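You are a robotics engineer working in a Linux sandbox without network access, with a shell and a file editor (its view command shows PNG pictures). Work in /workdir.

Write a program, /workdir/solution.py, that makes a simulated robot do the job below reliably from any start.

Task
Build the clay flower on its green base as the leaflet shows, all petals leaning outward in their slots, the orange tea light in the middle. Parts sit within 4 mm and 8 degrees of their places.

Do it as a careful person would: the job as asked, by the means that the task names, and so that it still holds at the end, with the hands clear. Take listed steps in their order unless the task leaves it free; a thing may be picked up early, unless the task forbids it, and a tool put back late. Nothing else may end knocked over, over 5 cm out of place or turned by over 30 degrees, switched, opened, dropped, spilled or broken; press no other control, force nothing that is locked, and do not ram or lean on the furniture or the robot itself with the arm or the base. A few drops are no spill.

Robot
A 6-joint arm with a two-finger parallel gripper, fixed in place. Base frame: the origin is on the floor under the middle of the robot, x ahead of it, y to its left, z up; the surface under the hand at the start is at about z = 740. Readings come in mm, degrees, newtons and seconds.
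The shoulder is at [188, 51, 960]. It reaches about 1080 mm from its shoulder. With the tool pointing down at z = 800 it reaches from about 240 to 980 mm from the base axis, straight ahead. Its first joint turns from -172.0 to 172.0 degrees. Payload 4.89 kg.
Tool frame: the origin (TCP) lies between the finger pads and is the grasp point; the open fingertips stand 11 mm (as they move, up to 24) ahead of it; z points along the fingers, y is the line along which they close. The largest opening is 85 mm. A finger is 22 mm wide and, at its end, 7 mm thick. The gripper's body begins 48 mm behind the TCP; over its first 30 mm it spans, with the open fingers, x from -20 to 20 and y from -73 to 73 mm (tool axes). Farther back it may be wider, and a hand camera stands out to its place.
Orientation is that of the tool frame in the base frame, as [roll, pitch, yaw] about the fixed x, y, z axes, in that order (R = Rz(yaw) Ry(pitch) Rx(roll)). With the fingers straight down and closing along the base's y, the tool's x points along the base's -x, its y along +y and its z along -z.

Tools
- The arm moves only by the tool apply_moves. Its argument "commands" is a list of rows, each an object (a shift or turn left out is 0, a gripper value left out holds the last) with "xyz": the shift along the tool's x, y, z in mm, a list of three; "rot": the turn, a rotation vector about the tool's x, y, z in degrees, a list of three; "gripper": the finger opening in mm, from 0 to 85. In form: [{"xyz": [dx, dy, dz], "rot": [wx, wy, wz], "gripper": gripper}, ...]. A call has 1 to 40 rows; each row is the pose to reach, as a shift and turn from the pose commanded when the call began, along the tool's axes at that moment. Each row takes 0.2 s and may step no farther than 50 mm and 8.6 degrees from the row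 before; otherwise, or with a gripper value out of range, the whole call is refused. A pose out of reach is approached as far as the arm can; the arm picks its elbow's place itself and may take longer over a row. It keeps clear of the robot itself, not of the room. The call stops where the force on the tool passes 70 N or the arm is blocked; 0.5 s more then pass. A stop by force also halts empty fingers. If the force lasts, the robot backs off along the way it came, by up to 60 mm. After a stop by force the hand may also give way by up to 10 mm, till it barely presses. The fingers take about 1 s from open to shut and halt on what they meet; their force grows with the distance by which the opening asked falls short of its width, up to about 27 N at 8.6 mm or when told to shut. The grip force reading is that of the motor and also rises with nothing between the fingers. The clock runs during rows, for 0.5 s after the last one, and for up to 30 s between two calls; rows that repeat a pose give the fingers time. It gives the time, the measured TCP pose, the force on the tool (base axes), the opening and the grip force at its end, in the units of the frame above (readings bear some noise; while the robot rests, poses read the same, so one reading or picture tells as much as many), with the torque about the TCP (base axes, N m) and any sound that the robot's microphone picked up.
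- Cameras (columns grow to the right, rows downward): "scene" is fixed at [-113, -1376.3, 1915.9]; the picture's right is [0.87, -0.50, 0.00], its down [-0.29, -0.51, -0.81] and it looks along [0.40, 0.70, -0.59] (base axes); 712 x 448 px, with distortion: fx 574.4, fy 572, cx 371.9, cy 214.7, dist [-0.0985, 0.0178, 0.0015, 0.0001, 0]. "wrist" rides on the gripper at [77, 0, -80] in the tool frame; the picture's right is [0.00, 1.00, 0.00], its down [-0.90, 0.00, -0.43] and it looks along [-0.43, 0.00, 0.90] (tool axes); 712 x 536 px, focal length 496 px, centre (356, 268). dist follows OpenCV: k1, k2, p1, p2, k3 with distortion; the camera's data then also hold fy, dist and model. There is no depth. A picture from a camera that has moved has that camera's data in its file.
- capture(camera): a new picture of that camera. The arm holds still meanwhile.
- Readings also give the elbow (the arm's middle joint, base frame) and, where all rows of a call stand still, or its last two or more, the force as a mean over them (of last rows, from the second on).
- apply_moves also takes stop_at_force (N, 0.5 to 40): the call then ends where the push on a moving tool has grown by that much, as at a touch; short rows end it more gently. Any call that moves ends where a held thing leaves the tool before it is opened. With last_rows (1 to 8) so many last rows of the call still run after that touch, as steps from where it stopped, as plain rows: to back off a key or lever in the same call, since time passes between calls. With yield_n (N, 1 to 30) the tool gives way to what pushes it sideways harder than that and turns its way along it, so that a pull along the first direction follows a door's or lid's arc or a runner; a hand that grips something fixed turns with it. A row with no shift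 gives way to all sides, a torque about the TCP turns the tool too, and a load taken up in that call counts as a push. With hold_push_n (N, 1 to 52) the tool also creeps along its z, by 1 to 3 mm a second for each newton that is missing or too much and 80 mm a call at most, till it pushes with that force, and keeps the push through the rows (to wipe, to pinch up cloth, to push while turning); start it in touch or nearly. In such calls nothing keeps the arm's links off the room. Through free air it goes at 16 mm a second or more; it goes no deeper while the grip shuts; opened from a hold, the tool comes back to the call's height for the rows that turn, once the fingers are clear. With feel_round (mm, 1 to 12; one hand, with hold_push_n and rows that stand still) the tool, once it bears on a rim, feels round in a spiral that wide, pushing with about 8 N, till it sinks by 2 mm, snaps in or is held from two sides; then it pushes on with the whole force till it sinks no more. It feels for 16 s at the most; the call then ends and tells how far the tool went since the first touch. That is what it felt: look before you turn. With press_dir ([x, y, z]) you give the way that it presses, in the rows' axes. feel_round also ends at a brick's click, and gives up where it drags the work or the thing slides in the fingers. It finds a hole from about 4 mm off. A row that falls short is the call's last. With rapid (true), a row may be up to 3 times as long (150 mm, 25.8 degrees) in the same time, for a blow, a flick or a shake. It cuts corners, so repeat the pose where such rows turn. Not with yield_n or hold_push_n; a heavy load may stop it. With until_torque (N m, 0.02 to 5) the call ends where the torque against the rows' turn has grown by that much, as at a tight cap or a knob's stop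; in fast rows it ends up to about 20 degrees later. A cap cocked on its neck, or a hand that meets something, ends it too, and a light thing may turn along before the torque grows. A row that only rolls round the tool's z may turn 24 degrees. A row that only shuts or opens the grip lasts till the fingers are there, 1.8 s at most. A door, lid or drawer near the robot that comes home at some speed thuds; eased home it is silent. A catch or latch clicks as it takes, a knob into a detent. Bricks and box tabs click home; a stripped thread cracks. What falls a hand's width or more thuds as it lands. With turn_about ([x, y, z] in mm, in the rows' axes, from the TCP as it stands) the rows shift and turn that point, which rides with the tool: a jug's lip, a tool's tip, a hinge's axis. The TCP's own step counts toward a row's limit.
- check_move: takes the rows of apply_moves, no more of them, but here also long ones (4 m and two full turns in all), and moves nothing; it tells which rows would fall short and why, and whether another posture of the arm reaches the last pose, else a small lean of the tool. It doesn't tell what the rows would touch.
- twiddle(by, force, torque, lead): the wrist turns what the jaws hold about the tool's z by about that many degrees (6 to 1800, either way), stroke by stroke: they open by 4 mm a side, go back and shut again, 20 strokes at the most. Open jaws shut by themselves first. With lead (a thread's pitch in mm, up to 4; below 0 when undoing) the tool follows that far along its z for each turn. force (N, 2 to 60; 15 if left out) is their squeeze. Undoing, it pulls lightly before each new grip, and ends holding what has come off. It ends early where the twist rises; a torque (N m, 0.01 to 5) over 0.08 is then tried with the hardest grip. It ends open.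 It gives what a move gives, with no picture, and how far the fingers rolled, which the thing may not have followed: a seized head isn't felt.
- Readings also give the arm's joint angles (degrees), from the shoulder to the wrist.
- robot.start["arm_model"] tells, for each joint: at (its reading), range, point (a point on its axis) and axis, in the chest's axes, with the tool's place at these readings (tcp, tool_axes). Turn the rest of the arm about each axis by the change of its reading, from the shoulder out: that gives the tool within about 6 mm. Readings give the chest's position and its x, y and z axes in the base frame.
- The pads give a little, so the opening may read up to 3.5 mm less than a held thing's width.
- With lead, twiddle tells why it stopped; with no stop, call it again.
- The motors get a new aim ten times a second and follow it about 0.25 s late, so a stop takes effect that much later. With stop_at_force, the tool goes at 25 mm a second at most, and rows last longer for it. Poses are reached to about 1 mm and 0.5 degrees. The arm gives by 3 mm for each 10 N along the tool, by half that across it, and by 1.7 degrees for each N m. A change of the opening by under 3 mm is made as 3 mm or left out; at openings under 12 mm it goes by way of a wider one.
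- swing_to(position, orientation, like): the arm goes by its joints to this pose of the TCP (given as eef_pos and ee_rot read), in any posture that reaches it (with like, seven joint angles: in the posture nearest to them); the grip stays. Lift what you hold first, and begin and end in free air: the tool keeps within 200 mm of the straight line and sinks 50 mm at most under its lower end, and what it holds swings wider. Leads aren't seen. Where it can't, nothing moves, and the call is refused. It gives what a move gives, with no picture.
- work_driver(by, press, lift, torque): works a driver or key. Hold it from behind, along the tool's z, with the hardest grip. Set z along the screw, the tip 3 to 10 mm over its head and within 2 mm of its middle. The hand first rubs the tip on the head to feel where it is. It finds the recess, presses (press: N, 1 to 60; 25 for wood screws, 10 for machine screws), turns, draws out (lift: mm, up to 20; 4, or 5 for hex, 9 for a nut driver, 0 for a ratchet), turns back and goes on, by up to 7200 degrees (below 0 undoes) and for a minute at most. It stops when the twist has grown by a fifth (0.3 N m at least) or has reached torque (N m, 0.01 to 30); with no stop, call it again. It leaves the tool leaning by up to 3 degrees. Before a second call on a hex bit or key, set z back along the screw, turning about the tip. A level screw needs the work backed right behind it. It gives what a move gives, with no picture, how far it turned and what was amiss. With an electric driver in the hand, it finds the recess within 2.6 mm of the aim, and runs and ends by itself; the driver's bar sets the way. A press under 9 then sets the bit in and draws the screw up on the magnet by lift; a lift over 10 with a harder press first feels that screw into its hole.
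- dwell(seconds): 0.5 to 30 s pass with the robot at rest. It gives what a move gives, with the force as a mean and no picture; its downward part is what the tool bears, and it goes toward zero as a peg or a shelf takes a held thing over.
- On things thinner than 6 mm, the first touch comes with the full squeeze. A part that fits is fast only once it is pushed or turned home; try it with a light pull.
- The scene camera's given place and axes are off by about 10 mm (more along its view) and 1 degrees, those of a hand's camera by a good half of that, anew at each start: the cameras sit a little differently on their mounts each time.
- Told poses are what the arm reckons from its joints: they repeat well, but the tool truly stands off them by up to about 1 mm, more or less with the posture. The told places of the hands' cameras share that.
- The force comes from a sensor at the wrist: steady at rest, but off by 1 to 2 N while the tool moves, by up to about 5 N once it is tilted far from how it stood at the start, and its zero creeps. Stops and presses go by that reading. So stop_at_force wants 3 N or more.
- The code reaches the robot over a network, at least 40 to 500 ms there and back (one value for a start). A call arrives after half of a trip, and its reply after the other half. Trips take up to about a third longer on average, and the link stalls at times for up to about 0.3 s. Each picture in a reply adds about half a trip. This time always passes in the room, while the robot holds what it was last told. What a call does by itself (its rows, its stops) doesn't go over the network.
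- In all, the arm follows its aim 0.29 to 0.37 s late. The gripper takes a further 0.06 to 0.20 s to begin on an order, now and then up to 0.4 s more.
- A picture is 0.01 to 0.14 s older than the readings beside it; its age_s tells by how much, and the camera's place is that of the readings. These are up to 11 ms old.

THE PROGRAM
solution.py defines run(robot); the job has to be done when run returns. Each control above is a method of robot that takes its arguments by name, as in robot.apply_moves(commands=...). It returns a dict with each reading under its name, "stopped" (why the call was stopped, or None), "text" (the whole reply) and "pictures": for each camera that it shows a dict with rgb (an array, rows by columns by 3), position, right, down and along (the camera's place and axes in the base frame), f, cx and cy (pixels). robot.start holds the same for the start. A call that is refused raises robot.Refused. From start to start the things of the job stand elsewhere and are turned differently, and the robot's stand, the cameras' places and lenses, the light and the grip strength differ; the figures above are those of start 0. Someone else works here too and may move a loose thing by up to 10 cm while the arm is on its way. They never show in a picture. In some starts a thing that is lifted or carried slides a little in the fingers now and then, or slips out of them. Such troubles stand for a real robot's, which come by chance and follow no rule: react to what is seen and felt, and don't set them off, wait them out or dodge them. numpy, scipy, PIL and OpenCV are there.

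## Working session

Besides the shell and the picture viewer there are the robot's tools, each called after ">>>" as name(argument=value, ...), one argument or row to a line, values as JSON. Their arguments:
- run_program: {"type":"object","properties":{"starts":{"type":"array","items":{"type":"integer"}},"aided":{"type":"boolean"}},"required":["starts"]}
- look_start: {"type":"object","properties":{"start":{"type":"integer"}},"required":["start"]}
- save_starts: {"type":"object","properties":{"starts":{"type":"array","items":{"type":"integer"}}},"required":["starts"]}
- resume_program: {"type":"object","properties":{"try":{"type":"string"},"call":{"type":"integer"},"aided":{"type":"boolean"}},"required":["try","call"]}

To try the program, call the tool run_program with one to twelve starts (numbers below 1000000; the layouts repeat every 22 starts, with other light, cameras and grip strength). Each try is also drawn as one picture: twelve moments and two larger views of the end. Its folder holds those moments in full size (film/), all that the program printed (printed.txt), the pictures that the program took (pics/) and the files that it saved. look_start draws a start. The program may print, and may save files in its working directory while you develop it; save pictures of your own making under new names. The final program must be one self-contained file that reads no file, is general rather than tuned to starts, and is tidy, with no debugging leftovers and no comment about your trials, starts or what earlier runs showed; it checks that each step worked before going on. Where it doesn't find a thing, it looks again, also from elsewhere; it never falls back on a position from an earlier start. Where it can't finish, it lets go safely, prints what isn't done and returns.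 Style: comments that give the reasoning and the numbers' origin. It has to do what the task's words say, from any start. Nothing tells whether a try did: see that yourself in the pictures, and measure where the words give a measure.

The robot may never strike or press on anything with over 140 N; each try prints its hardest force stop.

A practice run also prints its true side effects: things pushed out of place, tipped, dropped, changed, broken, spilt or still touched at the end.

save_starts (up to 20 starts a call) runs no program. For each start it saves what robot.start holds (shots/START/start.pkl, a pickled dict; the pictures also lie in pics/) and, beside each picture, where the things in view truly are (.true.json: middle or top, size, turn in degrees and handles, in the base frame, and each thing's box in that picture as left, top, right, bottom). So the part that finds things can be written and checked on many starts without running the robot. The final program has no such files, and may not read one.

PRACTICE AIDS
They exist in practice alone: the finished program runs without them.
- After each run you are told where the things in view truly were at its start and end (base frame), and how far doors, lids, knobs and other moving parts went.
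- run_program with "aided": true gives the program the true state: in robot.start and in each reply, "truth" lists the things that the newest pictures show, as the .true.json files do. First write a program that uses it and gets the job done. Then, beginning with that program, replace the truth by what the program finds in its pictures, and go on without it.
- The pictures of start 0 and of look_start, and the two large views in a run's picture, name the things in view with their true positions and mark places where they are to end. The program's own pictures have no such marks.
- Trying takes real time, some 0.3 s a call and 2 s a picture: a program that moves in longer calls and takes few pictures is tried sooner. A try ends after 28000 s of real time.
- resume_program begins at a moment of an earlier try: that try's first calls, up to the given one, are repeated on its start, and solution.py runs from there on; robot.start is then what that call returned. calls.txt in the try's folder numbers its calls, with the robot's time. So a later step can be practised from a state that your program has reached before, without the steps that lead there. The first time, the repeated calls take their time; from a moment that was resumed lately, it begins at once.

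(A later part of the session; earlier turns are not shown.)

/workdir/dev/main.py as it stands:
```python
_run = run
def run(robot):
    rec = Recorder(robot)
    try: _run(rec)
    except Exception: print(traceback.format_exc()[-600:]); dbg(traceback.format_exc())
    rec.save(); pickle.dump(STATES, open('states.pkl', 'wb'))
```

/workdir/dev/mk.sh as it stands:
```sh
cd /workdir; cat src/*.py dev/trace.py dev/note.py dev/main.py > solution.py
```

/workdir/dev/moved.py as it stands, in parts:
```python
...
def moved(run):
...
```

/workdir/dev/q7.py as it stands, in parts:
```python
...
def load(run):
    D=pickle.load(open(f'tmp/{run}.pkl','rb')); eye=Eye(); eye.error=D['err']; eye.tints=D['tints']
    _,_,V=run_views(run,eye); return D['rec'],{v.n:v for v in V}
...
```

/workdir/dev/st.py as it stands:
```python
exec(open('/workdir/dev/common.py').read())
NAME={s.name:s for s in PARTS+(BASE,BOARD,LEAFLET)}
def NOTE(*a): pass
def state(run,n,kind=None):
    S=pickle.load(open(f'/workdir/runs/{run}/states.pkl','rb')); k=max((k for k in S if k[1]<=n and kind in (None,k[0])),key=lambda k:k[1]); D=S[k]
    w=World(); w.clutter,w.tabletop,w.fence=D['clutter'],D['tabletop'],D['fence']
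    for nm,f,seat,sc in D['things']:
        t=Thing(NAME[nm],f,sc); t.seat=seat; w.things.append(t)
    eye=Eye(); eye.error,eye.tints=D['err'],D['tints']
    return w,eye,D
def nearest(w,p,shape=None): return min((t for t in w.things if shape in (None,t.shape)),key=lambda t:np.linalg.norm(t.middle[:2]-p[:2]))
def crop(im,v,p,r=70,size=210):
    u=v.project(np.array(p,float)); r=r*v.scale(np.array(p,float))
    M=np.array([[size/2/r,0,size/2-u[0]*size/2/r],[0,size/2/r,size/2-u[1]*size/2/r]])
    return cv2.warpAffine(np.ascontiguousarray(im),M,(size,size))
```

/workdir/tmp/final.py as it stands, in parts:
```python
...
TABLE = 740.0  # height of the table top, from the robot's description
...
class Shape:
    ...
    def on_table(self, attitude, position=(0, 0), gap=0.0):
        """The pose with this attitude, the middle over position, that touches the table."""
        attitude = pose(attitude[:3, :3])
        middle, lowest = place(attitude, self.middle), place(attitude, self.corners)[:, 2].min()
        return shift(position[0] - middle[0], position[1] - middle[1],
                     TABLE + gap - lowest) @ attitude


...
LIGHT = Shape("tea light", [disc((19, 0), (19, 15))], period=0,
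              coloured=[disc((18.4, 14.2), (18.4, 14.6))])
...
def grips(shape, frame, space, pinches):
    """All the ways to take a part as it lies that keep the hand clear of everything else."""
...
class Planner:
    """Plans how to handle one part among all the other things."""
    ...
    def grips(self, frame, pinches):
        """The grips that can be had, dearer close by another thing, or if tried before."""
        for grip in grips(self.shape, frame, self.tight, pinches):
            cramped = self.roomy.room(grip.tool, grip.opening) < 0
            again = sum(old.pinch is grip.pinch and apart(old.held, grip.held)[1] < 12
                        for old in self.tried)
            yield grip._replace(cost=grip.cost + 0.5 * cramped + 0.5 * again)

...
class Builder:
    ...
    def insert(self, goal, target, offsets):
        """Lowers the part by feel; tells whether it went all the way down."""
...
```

>>> run_program(
  starts=[400,402,403,404,405,406,409,410,412,415,416,417],
  aided=false,
)

```text
start 400: the program ran to its end; ended at 1044 s after 458 calls; force stops 0; side effects: none; picture: runs/047_start400/film.png
truly, at the start (base frame, mm): clay flower base middle [358.0, 613.0, 756.0], turned -45.0 degrees; clay petal ring middle [155.0, 537.0, 755.0], turned 154.0 degrees; clay candle seat middle [450.0, 261.0, 751.0], turned 64.0 degrees; orange tea light middle [324.0, 477.0, 747.0], turned -36.0 degrees; large clay petal middle [24.0, 633.0, 743.0], turned -124.0 degrees; large clay petal middle [190.0, 714.0, 743.0], turned 48.0 degrees; large clay petal middle [552.0, 671.0, 743.0], turned -132.0 degrees; large clay petal middle [3.0, 764.0, 743.0], turned 79.0 degrees; large clay petal middle [224.0, 820.0, 753.0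], turned -21.0 degrees; small clay petal middle [537.0, 297.0, 744.0], turned 164.0 degrees; small clay petal middle [469.0, 429.0, 744.0], turned -145.0 degrees; small clay petal middle [803.0, 359.0, 744.0], turned -167.0 degrees; small clay petal middle [628.0, 588.0, 753.0], turned 143.0 degrees; small clay petal middle [433.0, 761.0, 744.0], turned 102.0 degrees; large petal drying board middle [243.0, 898.0, 750.0], turned -49.0 degrees
truly, at the end (base frame, mm): clay flower base middle [358.0, 613.0, 756.0], turned -45.0 degrees; clay petal ring middle [357.0, 612.0, 776.0], turned 170.0 degrees; clay candle seat middle [357.0, 611.0, 793.0], turned 97.0 degrees; orange tea light middle [357.0, 611.0, 805.0], turned -32.0 degrees; large clay petal middle [321.0, 684.0, 772.0], turned 27.0 degrees; large clay petal middle [414.0, 669.0, 772.0], turned -45.0 degrees; large clay petal middle [429.0, 576.0, 772.0], turned -117.0 degrees; large clay petal middle [278.0, 600.0, 772.0], turned 99.0 degrees; large clay petal middle [345.0, 533.0, 772.0], turned 171.0 degrees; small clay petal middle [317.0, 633.0, 791.0], turned 62.0 degrees; small clay petal middle [402.0, 618.0, 791.0], turned -82.0 degrees; small clay petal middle [325.0, 580.0, 791.0], turned 134.0 degrees; small clay petal middle [377.0, 571.0, 791.0], turned -154.0 degrees; small clay petal middle [365.0, 656.0, 791.0], turned -10.0 degrees; large petal drying board middle [243.0, 898.0, 750.0], turned -49.0 degrees; flower leaflet middle [606.0, 838.0, 873.0], turned -43.0 degrees
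A ring has slipped out of the fingers; looking for it.

start 402: the program ran to its end; ended at 1034 s after 485 calls; force stops 0; side effects: none; picture: runs/047_start402/film.png
truly, at the start (base frame, mm): clay flower base middle [414.0, 507.0, 756.0], turned -139.0 degrees; clay petal ring middle [224.0, 433.0, 755.0], turned -179.0 degrees; clay candle seat middle [531.0, 346.0, 751.0], turned 20.0 degrees; orange tea light middle [379.0, 342.0, 747.0], turned -105.0 degrees; large clay petal middle [175.0, 731.0, 743.0], turned 142.0 degrees; large clay petal middle [242.0, 979.0, 743.0], turned -123.0 degrees; large clay petal middle [37.0, 801.0, 743.0], turned -8.0 degrees; large clay petal middle [519.0, 656.0, 743.0], turned 171.0 degrees; large clay petal middle [169.0, 554.0, 743.0], turned -136.0 degrees; small clay petal middle [491.0, 260.0, 744.0], turned -128.0 degrees; small clay petal middle [519.0, 560.0, 744.0], turned 102.0 degrees; small clay petal middle [651.0, 601.0, 744.0], turned -49.0 degrees; small clay petal middle [753.0, 485.0, 744.0], turned 174.0 degrees; small clay petal middle [778.0, 193.0, 744.0], turned -164.0 degrees; small petal drying board middle [679.0, 400.0, 750.0], turned -45.0 degrees; large petal drying board middle [297.0, 782.0, 750.0], turned -45.0 degrees
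truly, at the end (base frame, mm): clay flower base middle [414.0, 507.0, 756.0], turned -139.0 degrees; clay petal ring middle [413.0, 508.0, 776.0], turned 149.0 degrees; clay candle seat middle [413.0, 507.0, 793.0], turned 52.0 degrees; orange tea light middle [413.0, 508.0, 805.0], turned -91.0 degrees; large clay petal middle [405.0, 588.0, 772.0], turned 5.0 degrees; large clay petal middle [372.0, 439.0, 772.0], turned 149.0 degrees; large clay petal middle [466.0, 447.0, 772.0], turned -139.0 degrees; large clay petal middle [334.0, 526.0, 772.0], turned 77.0 degrees; large clay petal middle [487.0, 539.0, 772.0], turned -67.0 degrees; small clay petal middle [383.0, 541.0, 791.0], turned 41.0 degrees; small clay petal middle [457.0, 498.0, 791.0], turned -103.0 degrees; small clay petal middle [372.0, 490.0, 791.0], turned 113.0 degrees; small clay petal middle [417.0, 463.0, 791.0], turned -175.0 degrees; small clay petal middle [436.0, 547.0, 791.0], turned -31.0 degrees; small petal drying board middle [679.0, 400.0, 750.0], turned -45.0 degrees; large petal drying board middle [297.0, 782.0, 750.0], turned -45.0 degrees

start 403: the program ran to its end; ended at 1532 s after 638 calls; force stops 0; side effects: none; picture: runs/047_start403/film.png
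truly, at the start (base frame, mm): clay flower base middle [477.0, 545.0, 756.0], turned -57.0 degrees; clay petal ring middle [343.0, 436.0, 755.0], turned 23.0 degrees; clay candle seat middle [594.0, 262.0, 751.0], turned 69.0 degrees; orange tea light middle [280.0, 548.0, 747.0], turned 140.0 degrees; large clay petal middle [391.0, 920.0, 743.0], turned 106.0 degrees; large clay petal middle [559.0, 650.0, 743.0], turned 99.0 degrees; large clay petal middle [266.0, 747.0, 754.0], turned -13.0 degrees; large clay petal middle [423.0, 782.0, 754.0], turned 130.0 degrees; large clay petal middle [118.0, 652.0, 743.0], turned 175.0 degrees; small clay petal middle [673.0, 574.0, 751.0], turned -127.0 degrees; small clay petal middle [659.0, 359.0, 744.0], turned 34.0 degrees; small clay petal middle [604.0, 420.0, 744.0], turned -147.0 degrees; small clay petal middle [941.0, 436.0, 744.0], turned -84.0 degrees; small clay petal middle [894.0, 313.0, 744.0], turned -110.0 degrees
truly, at the end (base frame, mm): clay flower base middle [477.0, 545.0, 756.0], turned -57.0 degrees; clay petal ring middle [476.0, 544.0, 776.0], turned 15.0 degrees; clay candle seat middle [476.0, 545.0, 793.0], turned 84.0 degrees; orange tea light middle [476.0, 545.0, 805.0], turned 117.0 degrees; large clay petal middle [456.0, 622.0, 772.0], turned 15.0 degrees; large clay petal middle [544.0, 588.0, 772.0], turned -57.0 degrees; large clay petal middle [396.0, 548.0, 772.0], turned 87.0 degrees; large clay petal middle [447.0, 469.0, 772.0], turned 159.0 degrees; large clay petal middle [539.0, 493.0, 772.0], turned -129.0 degrees; small clay petal middle [521.0, 543.0, 791.0], turned -93.0 degrees; small clay petal middle [441.0, 573.0, 791.0], turned 51.0 degrees; small clay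 petal middle [488.0, 501.0, 791.0], turned -165.0 degrees; small clay petal middle [438.0, 520.0, 791.0], turned 123.0 degrees; small clay petal middle [492.0, 586.0, 791.0], turned -21.0 degrees; large petal drying board middle [343.0, 767.0, 750.0], turned -39.0 degrees; flower leaflet middle [684.0, 802.0, 873.0], turned -39.0 degrees

start 404: the program ran to its end; ended at 339 s after 161 calls; force stops 0; side effects: none; picture: runs/047_start404/film.png
truly, at the start (base frame, mm): clay flower base middle [364.0, 607.0, 756.0], turned 99.0 degrees; clay petal ring middle [454.0, 357.0, 755.0], turned 177.0 degrees; clay candle seat middle [673.0, -80.0, 751.0], turned 121.0 degrees; orange tea light middle [872.0, 123.0, 747.0], turned 86.0 degrees; large clay petal middle [544.0, 522.0, 743.0], turned 84.0 degrees; large clay petal middle [623.0, 429.0, 743.0], turned 118.0 degrees; large clay petal middle [546.0, 747.0, 743.0], turned -76.0 degrees; large clay petal middle [566.0, 895.0, 743.0], turned 8.0 degrees; large clay petal middle [758.0, 651.0, 753.0], turned 18.0 degrees; small clay petal middle [533.0, 12.0, 744.0], turned 133.0 degrees; small clay petal middle [592.0, 371.0, 744.0], turned 7.0 degrees; small clay petal middle [787.0, 498.0, 744.0], turned -82.0 degrees; small clay petal middle [741.0, 343.0, 744.0], turned 167.0 degrees; small clay petal middle [699.0, 371.0, 744.0], turned -56.0 degrees; small petal drying board middle [664.0, 152.0, 750.0], turned -90.0 degrees
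truly, at the end (base frame, mm): clay flower base middle [364.0, 607.0, 756.0], turned 99.0 degrees; clay petal ring middle [366.0, 607.0, 776.0], turned 171.0 degrees; clay candle seat middle [365.0, 607.0, 793.0], turned 179.0 degrees; orange tea light middle [927.0, 89.0, 747.0], turned 90.0 degrees; large clay petal middle [544.0, 522.0, 743.0], turned 84.0 degrees; large clay petal middle [623.0, 429.0, 743.0], turned 118.0 degrees; large clay petal middle [546.0, 747.0, 743.0], turned -76.0 degrees; large clay petal middle [566.0, 895.0, 743.0], turned 8.0 degrees; large clay petal middle [758.0, 651.0, 753.0], turned 18.0 degrees; small clay petal middle [533.0, 12.0, 744.0], turned 133.0 degrees; small clay petal middle [592.0, 371.0, 744.0], turned 7.0 degrees; small clay petal middle [787.0, 498.0, 744.0], turned -82.0 degrees; small clay petal middle [741.0, 343.0, 744.0], turned 167.0 degrees; small clay petal middle [699.0, 371.0, 744.0], turned -56.0 degrees; pinch pot middle [935.0, 20.0, 763.0], turned -90.0 degrees; coil pot middle [965.0, -100.0, 782.0], turned -90.0 degrees
Not done: there is no way to grip a tea light.
Not built in: 1 x tea light
Not built in: 5 x small petal
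Not built in: 5 x large petal

start 405: the program ran to its end; ended at 1085 s after 510 calls; force stops 0; side effects: none; picture: runs/047_start405/film.png
truly, at the start (base frame, mm): clay flower base middle [389.0, 649.0, 756.0], turned -58.0 degrees; clay petal ring middle [155.0, 693.0, 755.0], turned -50.0 degrees; clay candle seat middle [713.0, 328.0, 751.0], turned 105.0 degrees; orange tea light middle [553.0, 374.0, 747.0], turned -132.0 degrees; large clay petal middle [320.0, 985.0, 743.0], turned 148.0 degrees; large clay petal middle [101.0, 898.0, 743.0], turned -29.0 degrees; large clay petal middle [34.0, 735.0, 743.0], turned 73.0 degrees; large clay petal middle [438.0, 838.0, 743.0], turned 19.0 degrees; large clay petal middle [261.0, 519.0, 743.0], turned -137.0 degrees; small clay petal middle [547.0, 665.0, 744.0], turned 115.0 degrees; small clay petal middle [513.0, 487.0, 744.0], turned -108.0 degrees; small clay petal middle [668.0, 640.0, 744.0], turned -123.0 degrees; small clay petal middle [533.0, 731.0, 744.0], turned -150.0 degrees; small clay petal middle [796.0, 650.0, 744.0], turned 21.0 degrees
truly, at the end (base frame, mm): clay flower base middle [389.0, 649.0, 756.0], turned -58.0 degrees; clay petal ring middle [388.0, 648.0, 776.0], turned -58.0 degrees; clay candle seat middle [388.0, 648.0, 793.0], turned 149.0 degrees; orange tea light middle [388.0, 647.0, 805.0], turned -92.0 degrees; large clay petal middle [369.0, 726.0, 772.0], turned 14.0 degrees; large clay petal middle [308.0, 654.0, 772.0], turned 86.0 degrees; large clay petal middle [450.0, 597.0, 772.0], turned -130.0 degrees; large clay petal middle [358.0, 573.0, 772.0], turned 158.0 degrees; large clay petal middle [456.0, 691.0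, 772.0], turned -58.0 degrees; small clay petal middle [400.0, 605.0, 791.0], turned -166.0 degrees; small clay petal middle [354.0, 678.0, 791.0], turned 50.0 degrees; small clay petal middle [433.0, 645.0, 791.0], turned -94.0 degrees; small clay petal middle [405.0, 690.0, 791.0], turned -22.0 degrees; small clay petal middle [350.0, 625.0, 791.0], turned 122.0 degrees; small petal drying board middle [644.0, 506.0, 750.0], turned -45.0 degrees; large petal drying board middle [262.0, 888.0, 750.0], turned -45.0 degrees

start 406: the program ran to its end; ended at 1176 s after 509 calls; force stops 0; side effects: none; picture: runs/047_start406/film.png
truly, at the start (base frame, mm): clay flower base middle [452.0, 476.0, 756.0], turned -168.0 degrees; clay petal ring middle [483.0, 659.0, 755.0], turned -118.0 degrees; clay candle seat middle [635.0, -4.0, 751.0], turned 62.0 degrees; orange tea light middle [881.0, 126.0, 747.0], turned 48.0 degrees; large clay petal middle [718.0, 368.0, 743.0], turned -162.0 degrees; large clay petal middle [599.0, 579.0, 753.0], turned -16.0 degrees; large clay petal middle [491.0, 759.0, 743.0], turned -172.0 degrees; large clay petal middle [795.0, 767.0, 743.0], turned 3.0 degrees; small clay petal middle [618.0, 386.0, 744.0], turned 97.0 degrees; small clay petal middle [584.0, 452.0, 744.0], turned -1.0 degrees; small clay petal middle [763.0, 252.0, 744.0], turned 40.0 degrees; small clay petal middle [797.0, -15.0, 744.0], turned -37.0 degrees; small clay petal middle [513.0, 177.0, 744.0], turned -48.0 degrees; small petal drying board middle [663.0, 153.0, 750.0], turned -90.0 degrees
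truly, at the end (base frame, mm): clay flower base middle [452.0, 476.0, 756.0], turned -168.0 degrees; clay petal ring middle [451.0, 478.0, 776.0], turned -96.0 degrees; clay candle seat middle [451.0, 478.0, 793.0], turned 28.0 degrees; orange tea light middle [451.0, 477.0, 805.0], turned 36.0 degrees; large clay petal middle [382.0, 438.0, 772.0], turned 120.0 degrees; large clay petal middle [484.0, 551.0, 772.0], turned -24.0 degrees; large clay petal middle [392.0, 532.0, 772.0], turned 48.0 degrees; large clay petal middle [531.0, 469.0, 772.0], turned -96.0 degrees; large clay petal middle [468.0, 399.0, 772.0], turned -168.0 degrees; small clay petal middle [442.0, 522.0, 791.0], turned 12.0 degrees; small clay petal middle [490.0, 500.0, 791.0], turned -60.0 degrees; small clay petal middle [433.0, 437.0, 791.0], turned 156.0 degrees; small clay petal middle [485.0, 448.0, 791.0], turned -132.0 degrees; small clay petal middle [406.0, 483.0, 791.0], turned 84.0 degrees; large petal drying board middle [669.0, 703.0, 750.0], turned -91.0 degrees; flower leaflet middle [917.0, 393.0, 873.0], turned -91.0 degrees

start 409: the program ran to its end; ended at 1042 s after 528 calls; force stops 0; side effects: none; picture: runs/047_start409/film.png
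truly, at the start (base frame, mm): clay flower base middle [484.0, 625.0, 756.0], turned 133.0 degrees; clay petal ring middle [161.0, 501.0, 755.0], turned 131.0 degrees; clay candle seat middle [661.0, 218.0, 751.0], turned -162.0 degrees; orange tea light middle [432.0, 391.0, 747.0], turned -152.0 degrees; large clay petal middle [366.0, 929.0, 743.0], turned -67.0 degrees; large clay petal middle [383.0, 494.0, 743.0], turned 111.0 degrees; large clay petal middle [376.0, 710.0, 754.0], turned 64.0 degrees; large clay petal middle [73.0, 719.0, 743.0], turned 61.0 degrees; large clay petal middle [88.0, 879.0, 743.0], turned -55.0 degrees; small clay petal middle [800.0, 461.0, 744.0], turned -139.0 degrees; small clay petal middle [301.0, 434.0, 744.0], turned 71.0 degrees; small clay petal middle [360.0, 316.0, 744.0], turned -110.0 degrees; small clay petal middle [619.0, 289.0, 750.0], turned 17.0 degrees; small clay petal middle [458.0, 291.0, 744.0], turned 124.0 degrees; letter block middle [873.0, 46.0, 756.0], turned -54.0 degrees
truly, at the end (base frame, mm): clay flower base middle [484.0, 625.0, 756.0], turned 133.0 degrees; clay petal ring middle [485.0, 626.0, 776.0], turned 133.0 degrees; clay candle seat middle [485.0, 626.0, 793.0], turned -138.0 degrees; orange tea light middle [485.0, 626.0, 805.0], turned -129.0 degrees; large clay petal middle [427.0, 571.0, 772.0], turned 133.0 degrees; large clay petal middle [500.0, 705.0, 772.0], turned -11.0 degrees; large clay petal middle [565.0, 636.0, 772.0], turned -83.0 degrees; large clay petal middle [415.0, 665.0, 772.0], turned 61.0 degrees; large clay petal middle [519.0, 553.0, 772.0], turned -155.0 degrees; small clay petal middle [518.0, 657.0, 791.0], turned -47.0 degrees; small clay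 petal middle [441.0, 620.0, 791.0], turned 97.0 degrees; small clay petal middle [467.0, 667.0, 791.0], turned 25.0 degrees; small clay petal middle [477.0, 582.0, 791.0], turned 169.0 degrees; small clay petal middle [525.0, 604.0, 791.0], turned -119.0 degrees; flower leaflet middle [655.0, 787.0, 873.0], turned -43.0 degrees; small petal drying board middle [647.0, 425.0, 750.0], turned -48.0 degrees

start 410: the program ran to its end; ended at 1159 s after 513 calls; force stops 0; side effects: none; picture: runs/047_start410/film.png
truly, at the start (base frame, mm): clay flower base middle [418.0, 493.0, 756.0], turned -124.0 degrees; clay petal ring middle [221.0, 644.0, 755.0], turned 133.0 degrees; clay candle seat middle [643.0, 191.0, 751.0], turned 144.0 degrees; orange tea light middle [499.0, 328.0, 747.0], turned 64.0 degrees; large clay petal middle [547.0, 731.0, 743.0], turned -70.0 degrees; large clay petal middle [410.0, 885.0, 743.0], turned -91.0 degrees; large clay petal middle [122.0, 721.0, 743.0], turned 43.0 degrees; large clay petal middle [143.0, 951.0, 743.0], turned -63.0 degrees; large clay petal middle [461.0, 678.0, 743.0], turned 58.0 degrees; small clay petal middle [811.0, 640.0, 744.0], turned 160.0 degrees; small clay petal middle [535.0, 580.0, 744.0], turned 133.0 degrees; small clay petal middle [844.0, 202.0, 744.0], turned -134.0 degrees; small clay petal middle [589.0, 679.0, 744.0], turned 12.0 degrees; small clay petal middle [487.0, 264.0, 744.0], turned -114.0 degrees
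truly, at the end (base frame, mm): clay flower base middle [418.0, 493.0, 756.0], turned -124.0 degrees; clay petal ring middle [417.0, 494.0, 776.0], turned 92.0 degrees; clay candle seat middle [417.0, 493.0, 793.0], turned -169.0 degrees; orange tea light middle [417.0, 493.0, 805.0], turned 83.0 degrees; large clay petal middle [484.0, 450.0, 772.0], turned -124.0 degrees; large clay petal middle [337.0, 491.0, 772.0], turned 92.0 degrees; large clay petal middle [480.0, 544.0, 772.0], turned -52.0 degrees; large clay petal middle [396.0, 416.0, 772.0], turned 164.0 degrees; large clay petal middle [389.0, 569.0, 772.0], turned 20.0 degrees; small clay petal middle [462.0, 496.0, 791.0], turned -88.0 degrees; small clay petal middle [430.0, 537.0, 791.0], turned -16.0 degrees; small clay petal middle [380.0, 519.0, 791.0], turned 56.0 degrees; small clay petal middle [382.0, 466.0, 791.0], turned 128.0 degrees; small clay petal middle [432.0, 452.0, 791.0], turned -160.0 degrees; small petal drying board middle [715.0, 436.0, 750.0], turned -45.0 degrees; large petal drying board middle [333.0, 817.0, 750.0], turned -45.0 degrees

start 412: the program ran to its end; ended at 941 s after 475 calls; force stops 0; side effects: none; picture: runs/047_start412/film.png
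truly, at the start (base frame, mm): clay flower base middle [343.0, 578.0, 756.0], turned 43.0 degrees; clay petal ring middle [465.0, 734.0, 755.0], turned -137.0 degrees; clay candle seat middle [549.0, 279.0, 751.0], turned 108.0 degrees; orange tea light middle [168.0, 516.0, 747.0], turned 148.0 degrees; large clay petal middle [117.0, 829.0, 743.0], turned 69.0 degrees; large clay petal middle [210.0, 689.0, 743.0], turned 45.0 degrees; large clay petal middle [409.0, 792.0, 744.0], turned -142.0 degrees; large clay petal middle [6.0, 769.0, 743.0], turned 141.0 degrees; large clay petal middle [124.0, 663.0, 743.0], turned -69.0 degrees; small clay petal middle [767.0, 532.0, 744.0], turned -31.0 degrees; small clay petal middle [542.0, 565.0, 744.0], turned -72.0 degrees; small clay petal middle [465.0, 356.0, 744.0], turned -39.0 degrees; small clay petal middle [433.0, 467.0, 744.0], turned -5.0 degrees; small clay petal middle [751.0, 356.0, 756.0], turned 30.0 degrees
truly, at the end (base frame, mm): clay flower base middle [343.0, 578.0, 756.0], turned 43.0 degrees; clay petal ring middle [344.0, 577.0, 776.0], turned -100.0 degrees; clay candle seat middle [344.0, 576.0, 793.0], turned 128.0 degrees; orange tea light middle [344.0, 576.0, 805.0], turned 129.0 degrees; large clay petal middle [271.0, 543.0, 772.0], turned 115.0 degrees; large clay petal middle [382.0, 647.0, 772.0], turned -29.0 degrees; large clay petal middle [354.0, 497.0, 772.0], turned -173.0 degrees; large clay petal middle [422.0, 562.0, 772.0], turned -101.0 degrees; large clay petal middle [288.0, 635.0, 772.0], turned 43.0 degrees; small clay petal middle [299.0, 584.0, 791.0], turned 80.0 degrees; small clay petal middle [322.0, 537.0, 791.0], turned 152.0 degrees; small clay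 petal middle [384.0, 596.0, 791.0], turned -64.0 degrees; small clay petal middle [338.0, 621.0, 791.0], turned 8.0 degrees; small clay petal middle [375.0, 544.0, 791.0], turned -136.0 degrees; large petal drying board middle [262.0, 817.0, 750.0], turned -45.0 degrees; small petal drying board middle [651.0, 442.0, 750.0], turned -43.0 degrees

start 415: the program ran to its end; ended at 1120 s after 487 calls; force stops 0; side effects: none; picture: runs/047_start415/film.png
truly, at the start (base frame, mm): clay flower base middle [580.0, -148.0, 756.0], turned -101.0 degrees; clay petal ring middle [775.0, -74.0, 755.0], turned 146.0 degrees; clay candle seat middle [412.0, -331.0, 751.0], turned -24.0 degrees; orange tea light middle [661.0, -656.0, 747.0], turned -84.0 degrees; large clay petal middle [1072.0, -150.0, 743.0], turned 113.0 degrees; large clay petal middle [928.0, 52.0, 743.0], turned 172.0 degrees; large clay petal middle [790.0, -234.0, 743.0], turned 129.0 degrees; large clay petal middle [682.0, -293.0, 743.0], turned 87.0 degrees; large clay petal middle [852.0, 35.0, 743.0], turned 4.0 degrees; small clay petal middle [348.0, -459.0, 744.0], turned -28.0 degrees; small clay petal middle [700.0, -412.0, 744.0], turned -114.0 degrees; small clay petal middle [434.0, -556.0, 749.0], turned 2.0 degrees; small clay petal middle [708.0, -558.0, 744.0], turned -17.0 degrees; small clay petal middle [478.0, -484.0, 753.0], turned -98.0 degrees; small petal drying board middle [577.0, -503.0, 750.0], turned -135.0 degrees
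truly, at the end (base frame, mm): clay flower base middle [580.0, -148.0, 756.0], turned -101.0 degrees; clay petal ring middle [579.0, -147.0, 776.0], turned 112.0 degrees; clay candle seat middle [578.0, -147.0, 793.0], turned -9.0 degrees; orange tea light middle [579.0, -147.0, 805.0], turned -43.0 degrees; large clay petal middle [524.0, -89.0, 772.0], turned 43.0 degrees; large clay petal middle [506.0, -182.0, 772.0], turned 115.0 degrees; large clay petal middle [658.0, -162.0, 772.0], turned -101.0 degrees; large clay petal middle [589.0, -227.0, 772.0], turned -173.0 degrees; large clay petal middle [618.0, -77.0, 772.0], turned -29.0 degrees; small clay petal middle [608.0, -182.0, 791.0], turned -140.0 degrees; small clay petal middle [535.0, -136.0, 791.0], turned 76.0 degrees; small clay petal middle [555.0, -185.0, 791.0], turned 148.0 degrees; small clay petal middle [576.0, -102.0, 791.0], turned 4.0 degrees; small clay petal middle [621.0, -130.0, 791.0], turned -68.0 degrees; large petal drying board middle [959.0, -121.0, 750.0], turned -135.0 degrees; flower leaflet middle [947.0, -468.0, 873.0], turned -130.0 degrees

start 416: the program ran to its end; ended at 1118 s after 478 calls; force stops 0; side effects: none; picture: runs/047_start416/film.png
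truly, at the start (base frame, mm): clay flower base middle [665.0, 148.0, 756.0], turned -92.0 degrees; clay petal ring middle [431.0, 273.0, 755.0], turned 91.0 degrees; clay candle seat middle [801.0, -87.0, 751.0], turned -178.0 degrees; orange tea light middle [546.0, -33.0, 747.0], turned 53.0 degrees; large clay petal middle [569.0, 350.0, 743.0], turned -54.0 degrees; large clay petal middle [849.0, 560.0, 743.0], turned -71.0 degrees; large clay petal middle [508.0, 68.0, 743.0], turned -99.0 degrees; large clay petal middle [795.0, 640.0, 743.0], turned 78.0 degrees; large clay petal middle [473.0, 502.0, 743.0], turned 46.0 degrees; small clay petal middle [437.0, -26.0, 744.0], turned 31.0 degrees; small clay petal middle [626.0, -212.0, 754.0], turned -53.0 degrees; small clay petal middle [816.0, 4.0, 744.0], turned -2.0 degrees; small clay petal middle [906.0, -118.0, 744.0], turned 59.0 degrees; small clay petal middle [802.0, 197.0, 744.0], turned -179.0 degrees; small petal drying board middle [691.0, -114.0, 750.0], turned -81.0 degrees
truly, at the end (base frame, mm): clay flower base middle [665.0, 148.0, 756.0], turned -92.0 degrees; clay petal ring middle [663.0, 149.0, 776.0], turned 51.0 degrees; clay candle seat middle [662.0, 149.0, 793.0], turned -166.0 degrees; orange tea light middle [662.0, 149.0, 805.0], turned 67.0 degrees; large clay petal middle [690.0, 224.0, 772.0], turned -20.0 degrees; large clay petal middle [597.0, 104.0, 772.0], turned 124.0 degrees; large clay petal middle [744.0, 146.0, 772.0], turned -92.0 degrees; large clay petal middle [686.0, 71.0, 772.0], turned -164.0 degrees; large clay petal middle [600.0, 198.0, 772.0], turned 52.0 degrees; small clay petal middle [699.0, 121.0, 791.0], turned -129.0 degrees; small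 clay petal middle [651.0, 192.0, 791.0], turned 15.0 degrees; small clay petal middle [647.0, 107.0, 791.0], turned 159.0 degrees; small clay petal middle [618.0, 150.0, 791.0], turned 87.0 degrees; small clay petal middle [701.0, 173.0, 791.0], turned -57.0 degrees; small petal drying board middle [691.0, -114.0, 750.0], turned -81.0 degrees; flower leaflet middle [966.0, 142.0, 873.0], turned -86.0 degrees

start 417: the program ran to its end; ended at 1050 s after 473 calls; force stops 0; side effects: none; picture: runs/047_start417/film.png
truly, at the start (base frame, mm): clay flower base middle [272.0, 473.0, 756.0], turned 120.0 degrees; clay petal ring middle [127.0, 625.0, 755.0], turned 36.0 degrees; clay candle seat middle [818.0, 438.0, 751.0], turned 119.0 degrees; orange tea light middle [386.0, 364.0, 747.0], turned -47.0 degrees; large clay petal middle [293.0, 903.0, 747.0], turned -147.0 degrees; large clay petal middle [90.0, 723.0, 743.0], turned -71.0 degrees; large clay petal middle [329.0, 650.0, 743.0], turned 11.0 degrees; large clay petal middle [329.0, 807.0, 754.0], turned 52.0 degrees; large clay petal middle [256.0, 993.0, 743.0], turned -178.0 degrees; small clay petal middle [514.0, 297.0, 744.0], turned -139.0 degrees; small clay petal middle [757.0, 601.0, 744.0], turned 143.0 degrees; small clay petal middle [431.0, 566.0, 744.0], turned -93.0 degrees; small clay petal middle [588.0, 665.0, 744.0], turned -14.0 degrees; small clay petal middle [501.0, 760.0, 744.0], turned -108.0 degrees
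truly, at the end (base frame, mm): clay flower base middle [272.0, 473.0, 756.0], turned 120.0 degrees; clay petal ring middle [273.0, 474.0, 776.0], turned 48.0 degrees; clay candle seat middle [273.0, 473.0, 793.0], turned 146.0 degrees; orange tea light middle [273.0, 474.0, 805.0], turned -20.0 degrees; large clay petal middle [203.0, 433.0, 772.0], turned 120.0 degrees; large clay petal middle [353.0, 466.0, 772.0], turned -96.0 degrees; large clay petal middle [305.0, 547.0, 772.0], turned -24.0 degrees; large clay petal middle [290.0, 395.0, 772.0], turned -168.0 degrees; large clay petal middle [213.0, 527.0, 772.0], turned 48.0 degrees; small clay petal middle [312.0, 496.0, 791.0], turned -60.0 degrees; small clay petal middle [264.0, 518.0, 791.0], turned 12.0 degrees; small clay petal middle [228.0, 479.0, 791.0], turned 84.0 degrees; small clay petal middle [306.0, 443.0, 791.0], turned -132.0 degrees; small clay petal middle [255.0, 432.0, 791.0], turned 156.0 degrees; large petal drying board middle [212.0, 854.0, 750.0], turned -42.0 degrees; small petal drying board middle [609.0, 471.0, 750.0], turned -45.0 degrees
```

```bash
cd /workdir; ls runs/047_start404/pics | grep png | tail -12 | tr '\n' ' '; python - <<'E'
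import cv2,glob,numpy as np
F=sorted(glob.glob('/workdir/runs/047_start404/pics/*_wrist.png'))[-12:]
ims=[]
for f in F:
    im=cv2.imread(f); cv2.putText(im,f.split('/')[-1][:3],(5,30),0,1,(255,255,255),2); ims.append(cv2.resize(im,None,fx=.5,fy=.5))
cv2.imwrite('/workdir/tmp/a.png',np.vstack([np.hstack(ims[i:i+4]) for i in (0,4,8)]))
E
```

```text
137_wrist.png 142_wrist.png 146_wrist.png 150_wrist.png 159_wrist.png 163_wrist.png 168_wrist.png 172_wrist.png 177_wrist.png 181_wrist.png 186_wrist.png 190_wrist.png 
```

View /workdir/tmp/a.png

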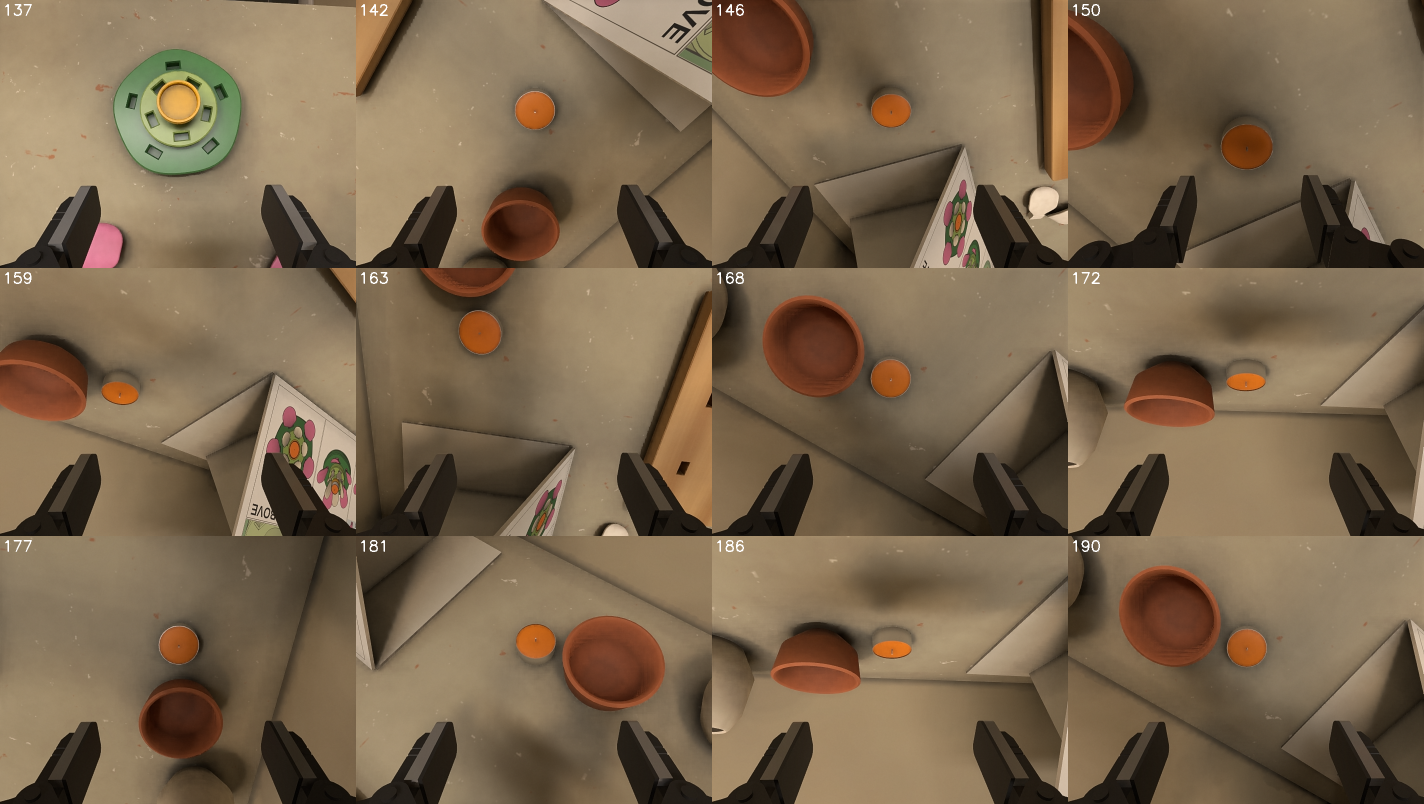

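```bash
cd /workdir; cp solution.py tmp/final_047.py; sh dev/mk.sh
```

```text
(no output)
```

>>> run_program(
  starts=[404],
  aided=true,
)

```text
start 404: the program ran to its end; ended at 1228 s after 609 calls; force stops 0; side effects: none; picture: runs/048_start404/film.png
truly, at the start (base frame, mm): clay flower base middle [364.0, 607.0, 756.0], turned 99.0 degrees; clay petal ring middle [454.0, 357.0, 755.0], turned 177.0 degrees; clay candle seat middle [673.0, -80.0, 751.0], turned 121.0 degrees; orange tea light middle [872.0, 123.0, 747.0], turned 86.0 degrees; large clay petal middle [544.0, 522.0, 743.0], turned 84.0 degrees; large clay petal middle [623.0, 429.0, 743.0], turned 118.0 degrees; large clay petal middle [546.0, 747.0, 743.0], turned -76.0 degrees; large clay petal middle [566.0, 895.0, 743.0], turned 8.0 degrees; large clay petal middle [758.0, 651.0, 753.0], turned 18.0 degrees; small clay petal middle [533.0, 12.0, 744.0], turned 133.0 degrees; small clay petal middle [592.0, 371.0, 744.0], turned 7.0 degrees; small clay petal middle [787.0, 498.0, 744.0], turned -82.0 degrees; small clay petal middle [741.0, 343.0, 744.0], turned 167.0 degrees; small clay petal middle [699.0, 371.0, 744.0], turned -56.0 degrees; small petal drying board middle [664.0, 152.0, 750.0], turned -90.0 degrees
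truly, at the end (base frame, mm): clay flower base middle [364.0, 607.0, 756.0], turned 99.0 degrees; clay petal ring middle [366.0, 608.0, 776.0], turned 171.0 degrees; clay candle seat middle [365.0, 607.0, 793.0], turned -158.0 degrees; orange tea light middle [365.0, 607.0, 805.0], turned 114.0 degrees; large clay petal middle [422.0, 664.0, 772.0], turned -45.0 degrees; large clay petal middle [286.0, 595.0, 772.0], turned 99.0 degrees; large clay petal middle [329.0, 679.0, 772.0], turned 27.0 degrees; large clay petal middle [438.0, 571.0, 772.0], turned -117.0 degrees; large clay petal middle [353.0, 528.0, 772.0], turned 171.0 degrees; small clay petal middle [386.0, 568.0, 791.0], turned -153.0 degrees; small clay petal middle [325.0, 628.0, 791.0], turned 63.0 degrees; small clay petal middle [334.0, 576.0, 791.0], turned 135.0 degrees; small clay petal middle [372.0, 652.0, 791.0], turned -9.0 degrees; small clay petal middle [410.0, 615.0, 791.0], turned -81.0 degrees; large petal drying board middle [684.0, 684.0, 750.0], turned -91.0 degrees
```

```bash
cd /workdir; head -c 1500 runs/048_start404/dbg.txt | cut -c1-200 | head -3; grep -n "tea light" runs/048_start404/dbg.txt | cut -c1-140; cat > dev/x8.py <<'E'
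exec(open('/workdir/dev/st.py').read())
S=pickle.load(open('/workdir/runs/048_start404/states.pkl','rb'))
k=[k for k in S if k[0]=='handle' and sum(t[2] is not None for t in S[k]['things'])==2][0]
w,eye,D=state('048_start404',k[1],'handle'); part=nearest(w,np.array([872,123,747.]),LIGHT); part.frame=LIGHT.on_table(np.eye(4),(927,89))
for c in w.clutter: print(c.min(0),c.max(0))
P=Planner(w,part); print(len(list(P.grips(part.frame,LIGHT.pinches))), w.fence)
H=P.tight.heights[1400+780:1400+1100,1400-200:1400+260]-TABLE
im=cv2.applyColorMap(np.clip(H*1.7,0,255).astype(np.uint8),cv2.COLORMAP_TURBO); im=cv2.resize(im,None,fx=2,fy=2,interpolation=0)
for (x,y),r in ((927,89),19),((935,20),40),((965,-100),45): cv2.circle(im,((y+200)*2,(x-780)*2),r*2,(255,255,255),1)
cv2.imwrite('tmp/a.png',im)
E
python dev/x8.py
```

```text
#61 t114 survey ([1, 1, 1, 1, 4, 5, 2, 1], 'calib', [-1.2, -3.7, -17.9, -0.3, -0.0, 0.3], 'unsure', [('small petal', [-73.0, 273.0], 0.33), ('small petal', [786.0, 497.0], 0.5), ('tea light', [901.0, 
#67 t125 choose ('ring', [453.0, 356.0, 755.0], 'tilt', '0', 'score 0.72')
   before [-0.08 -0.09  0.  ] 0.77
1:#61 t114 survey ([1, 1, 1, 1, 4, 5, 2, 1], 'calib', [-1.2, -3.7, -17.9, -0.3, -0.0, 0.3], 'unsure', [('small petal', [-73.0, 273.0], 0.33)
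24:#122 t236 choose ('tea light', [871.0, 122.0, 748.0], 'tilt', '0', 'score 0.92')
[757.15 480.44 755.  ] [813.15 520.44 845.  ]
[-159.03  363.96  755.  ] [-91.03 447.96 895.  ]
[ 611.33 -351.39  755.  ] [ 643.33 -303.39  795.  ]
[ 532.47 -311.33  755.  ] [ 568.47 -267.33  805.  ]
[897.77 -35.91 755.  ] [993.77  64.09 875.  ]
[ 937.95 -126.81  755.  ] [1033.95  -26.81  895.  ]
[ 912.89 -250.21  755.  ] [1028.89 -166.21  895.  ]
[ 912.43 -342.66  755.  ] [1032.43  -90.66  895.  ]
[ 929.47 -110.2   755.  ] [1033.47  -46.2   895.  ]
[895.24 -37.1  755.  ] [991.24  62.9  875.  ]
[ 637.74 -704.24  755.  ] [ 729.74 -488.24  895.  ]
[ 531.27 -578.8   755.  ] [ 599.27 -486.8   895.  ]
[ 610.6  -335.35  755.  ] [ 646.6  -307.35  805.  ]
[ 602.17 -413.36  755.  ] [ 642.17 -381.36  795.  ]
[ 533.59 -300.18  755.  ] [ 569.59 -272.18  805.  ]
[ 527.99 -446.79  755.  ] [ 563.99 -410.79  805.  ]
2 [[   -0.97     0.26  -425.01]
 [   -0.26    -0.97  -425.01]
 [   -0.97    -0.26  -425.01]
 [   -0.71    -0.71  -425.01]
 [    0.26    -0.97  -425.01]
 [   -0.71     0.71  -425.01]
 [   -0.69     0.72  -427.44]
 [    1.       0.07 -1036.55]
 [    0.99     0.13 -1037.89]
 [    0.94     0.34 -1126.77]
 [    0.97     0.26 -1093.63]
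 [    0.71     0.71 -1245.02]
 [    0.73    -0.69  -706.17]
 [    0.28    -0.96  -427.62]
 [   -0.12     0.99  -992.19]
 [   -0.26     0.97  -887.76]
 [   -0.49     0.87  -677.84]
 [    0.05     1.   -1096.44]
 [    0.09     1.   -1117.49]
 [    0.26     0.97 -1181.1 ]
 [    0.26     0.97 -1180.79]
 [    0.52     0.85 -1233.05]
 [    0.54     0.84 -1233.02]
 [    0.97    -0.26  -964.3 ]
 [    0.46    -0.89  -544.53]
 [    0.36    -0.93  -482.36]
 [   -0.29     0.96  -861.33]
 [   -0.33     0.94  -830.24]
 [    1.      -0.04 -1025.48]
 [    0.79    -0.62  -768.38]
 [    0.85    -0.53  -832.56]
 [    0.94    -0.34  -933.57]
 [    0.9     -0.44  -887.82]
 [    0.55    -0.84  -601.  ]
 [    0.63    -0.77  -651.13]
 [    0.71    -0.7   -694.77]
 [    0.71    -0.71  -692.48]
 [    0.97    -0.24  -970.5 ]
 [    0.99    -0.14 -1003.39]
 [    1.      -0.02  -951.62]]
```

View /workdir/tmp/a.png

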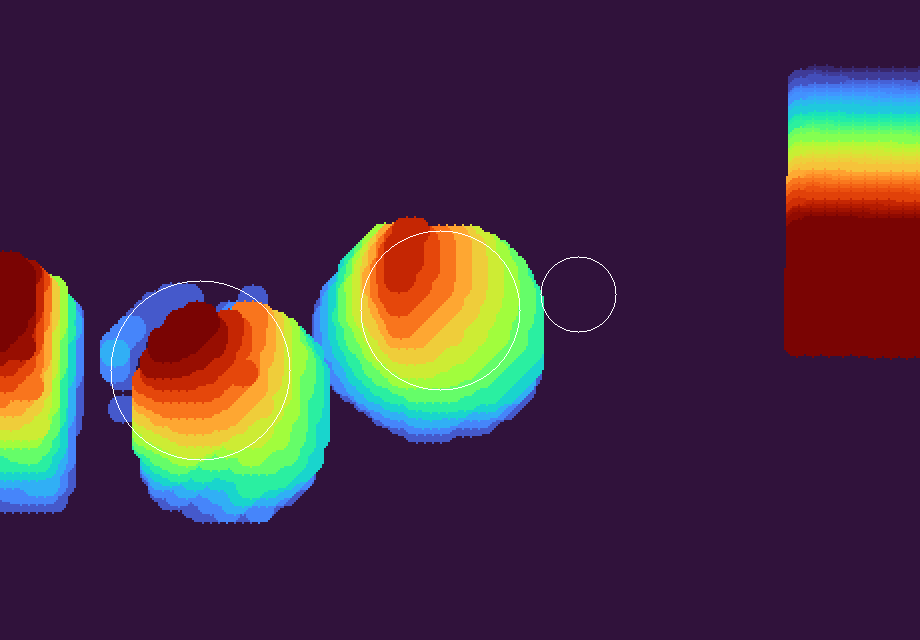

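```bash
cd /workdir; cat dev/t7.py; cat dev/moved.py; python - <<'E'
import sys,glob
sys.path.insert(0,'/workdir/dev')
import moved
for r in sorted(glob.glob('/workdir/runs/042*')+glob.glob('/workdir/runs/033*')): print(r[-12:],moved.moved(r))
E
```

```text
exec(open('/workdir/dev/st.py').read())
import glob,re,time
for run in sorted(r for a in ('025','026','027','030') for r in glob.glob(f'/workdir/runs/{a}*')):
    L=open(run+'/dbg.txt').read().split('\n'); run=run.split('/')[-1]
    for l in L:
        if ' choose ' in l: n=int(l.split()[0][1:]); p=np.array([float(x) for x in re.findall(r'-?\d+\.\d*',l.split('[')[1])[:3]])
        m=re.search(r'take (\w+) toll (\S+) cost (\S+)',l)
        if m and (float(m[3])>4 or m[2]=='1.2'):
            w,eye,D=state(run,n,'handle'); part=nearest(w,p); P=Planner(w,part); t=time.time()
            c=P.building(part.frame)[0]; mv=P.moving() if c>HARD else None; c2=mv[0].cost if mv else c
            r=P.pushing(0,c2) if c2>HARD else None
            print(run,n,part.shape.name,p,m[2],m[3],'now %.1f %.1f'%(c,c2),None if r is None else ((place(r[0],(0,0,fingertip(0)))-part.middle*(1,1,0)).round(),(r[1]-r[0])[:2,3].round(),round(lean(r[0]))),'%.0fs'%(time.time()-t))
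"""parts whose true place changed while they weren't in the hand"""
import sys,glob,pickle,numpy as np
def moved(run):
    start,log=pickle.load(open(run+'/log.pkl','rb')); known=[]; out=[]; lastgrip=-99; tools=[]
    for n,(name,kw,r) in enumerate([(0,0,start)]+log):
        if name=='apply_moves' and r['gripper_width']<84: tools.append((n,np.array(r['eef_pos'])))
        for t in r.get('truth') or []:
            c=np.array(t['centre'])
            if not any(w in t['name'] for w in ('clay','tea light','board','leaflet')): continue
            if any(k==t['name'] and np.linalg.norm(c-p)<2.5 for k,p,_ in known): continue
            byhand=any(np.linalg.norm(p-c)<55 for m,p in tools if m>n-25)
            near=[(round(float(np.linalg.norm(c-p))),m) for k,p,m in known if k==t['name']]
            if n>60 and not byhand and c[2]<770: out.append((n,t['name'],t['centre'],min(near,default=None)))
            known.append((t['name'],c,n))
    return out
if __name__=='__main__':
    for a in sys.argv[1:]:
        for run in sorted(glob.glob(f'/workdir/runs/{a}*')): print(run.split('/')[-1],moved(run))
033_start107 []
033_start108 []
/033_start76 []
/033_start93 []
/033_start95 [(271, 'small clay petal', [472.0, 400.0, 744.0], (40, 270))]
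/033_start97 [(107, 'orange tea light', [627.0, 319.0, 747.0], (92, 0))]
042_start224 []
042_start228 [(78, 'clay petal ring', [440.0, 466.0, 755.0], (110, 0))]
042_start241 [(114, 'orange tea light', [466.0, 404.0, 747.0], (89, 0))]
042_start256 []
042_start271 []
042_start273 []
042_start283 []
042_start313 [(281, 'small clay petal', [334.0, 501.0, 750.0], (83, 260))]
```

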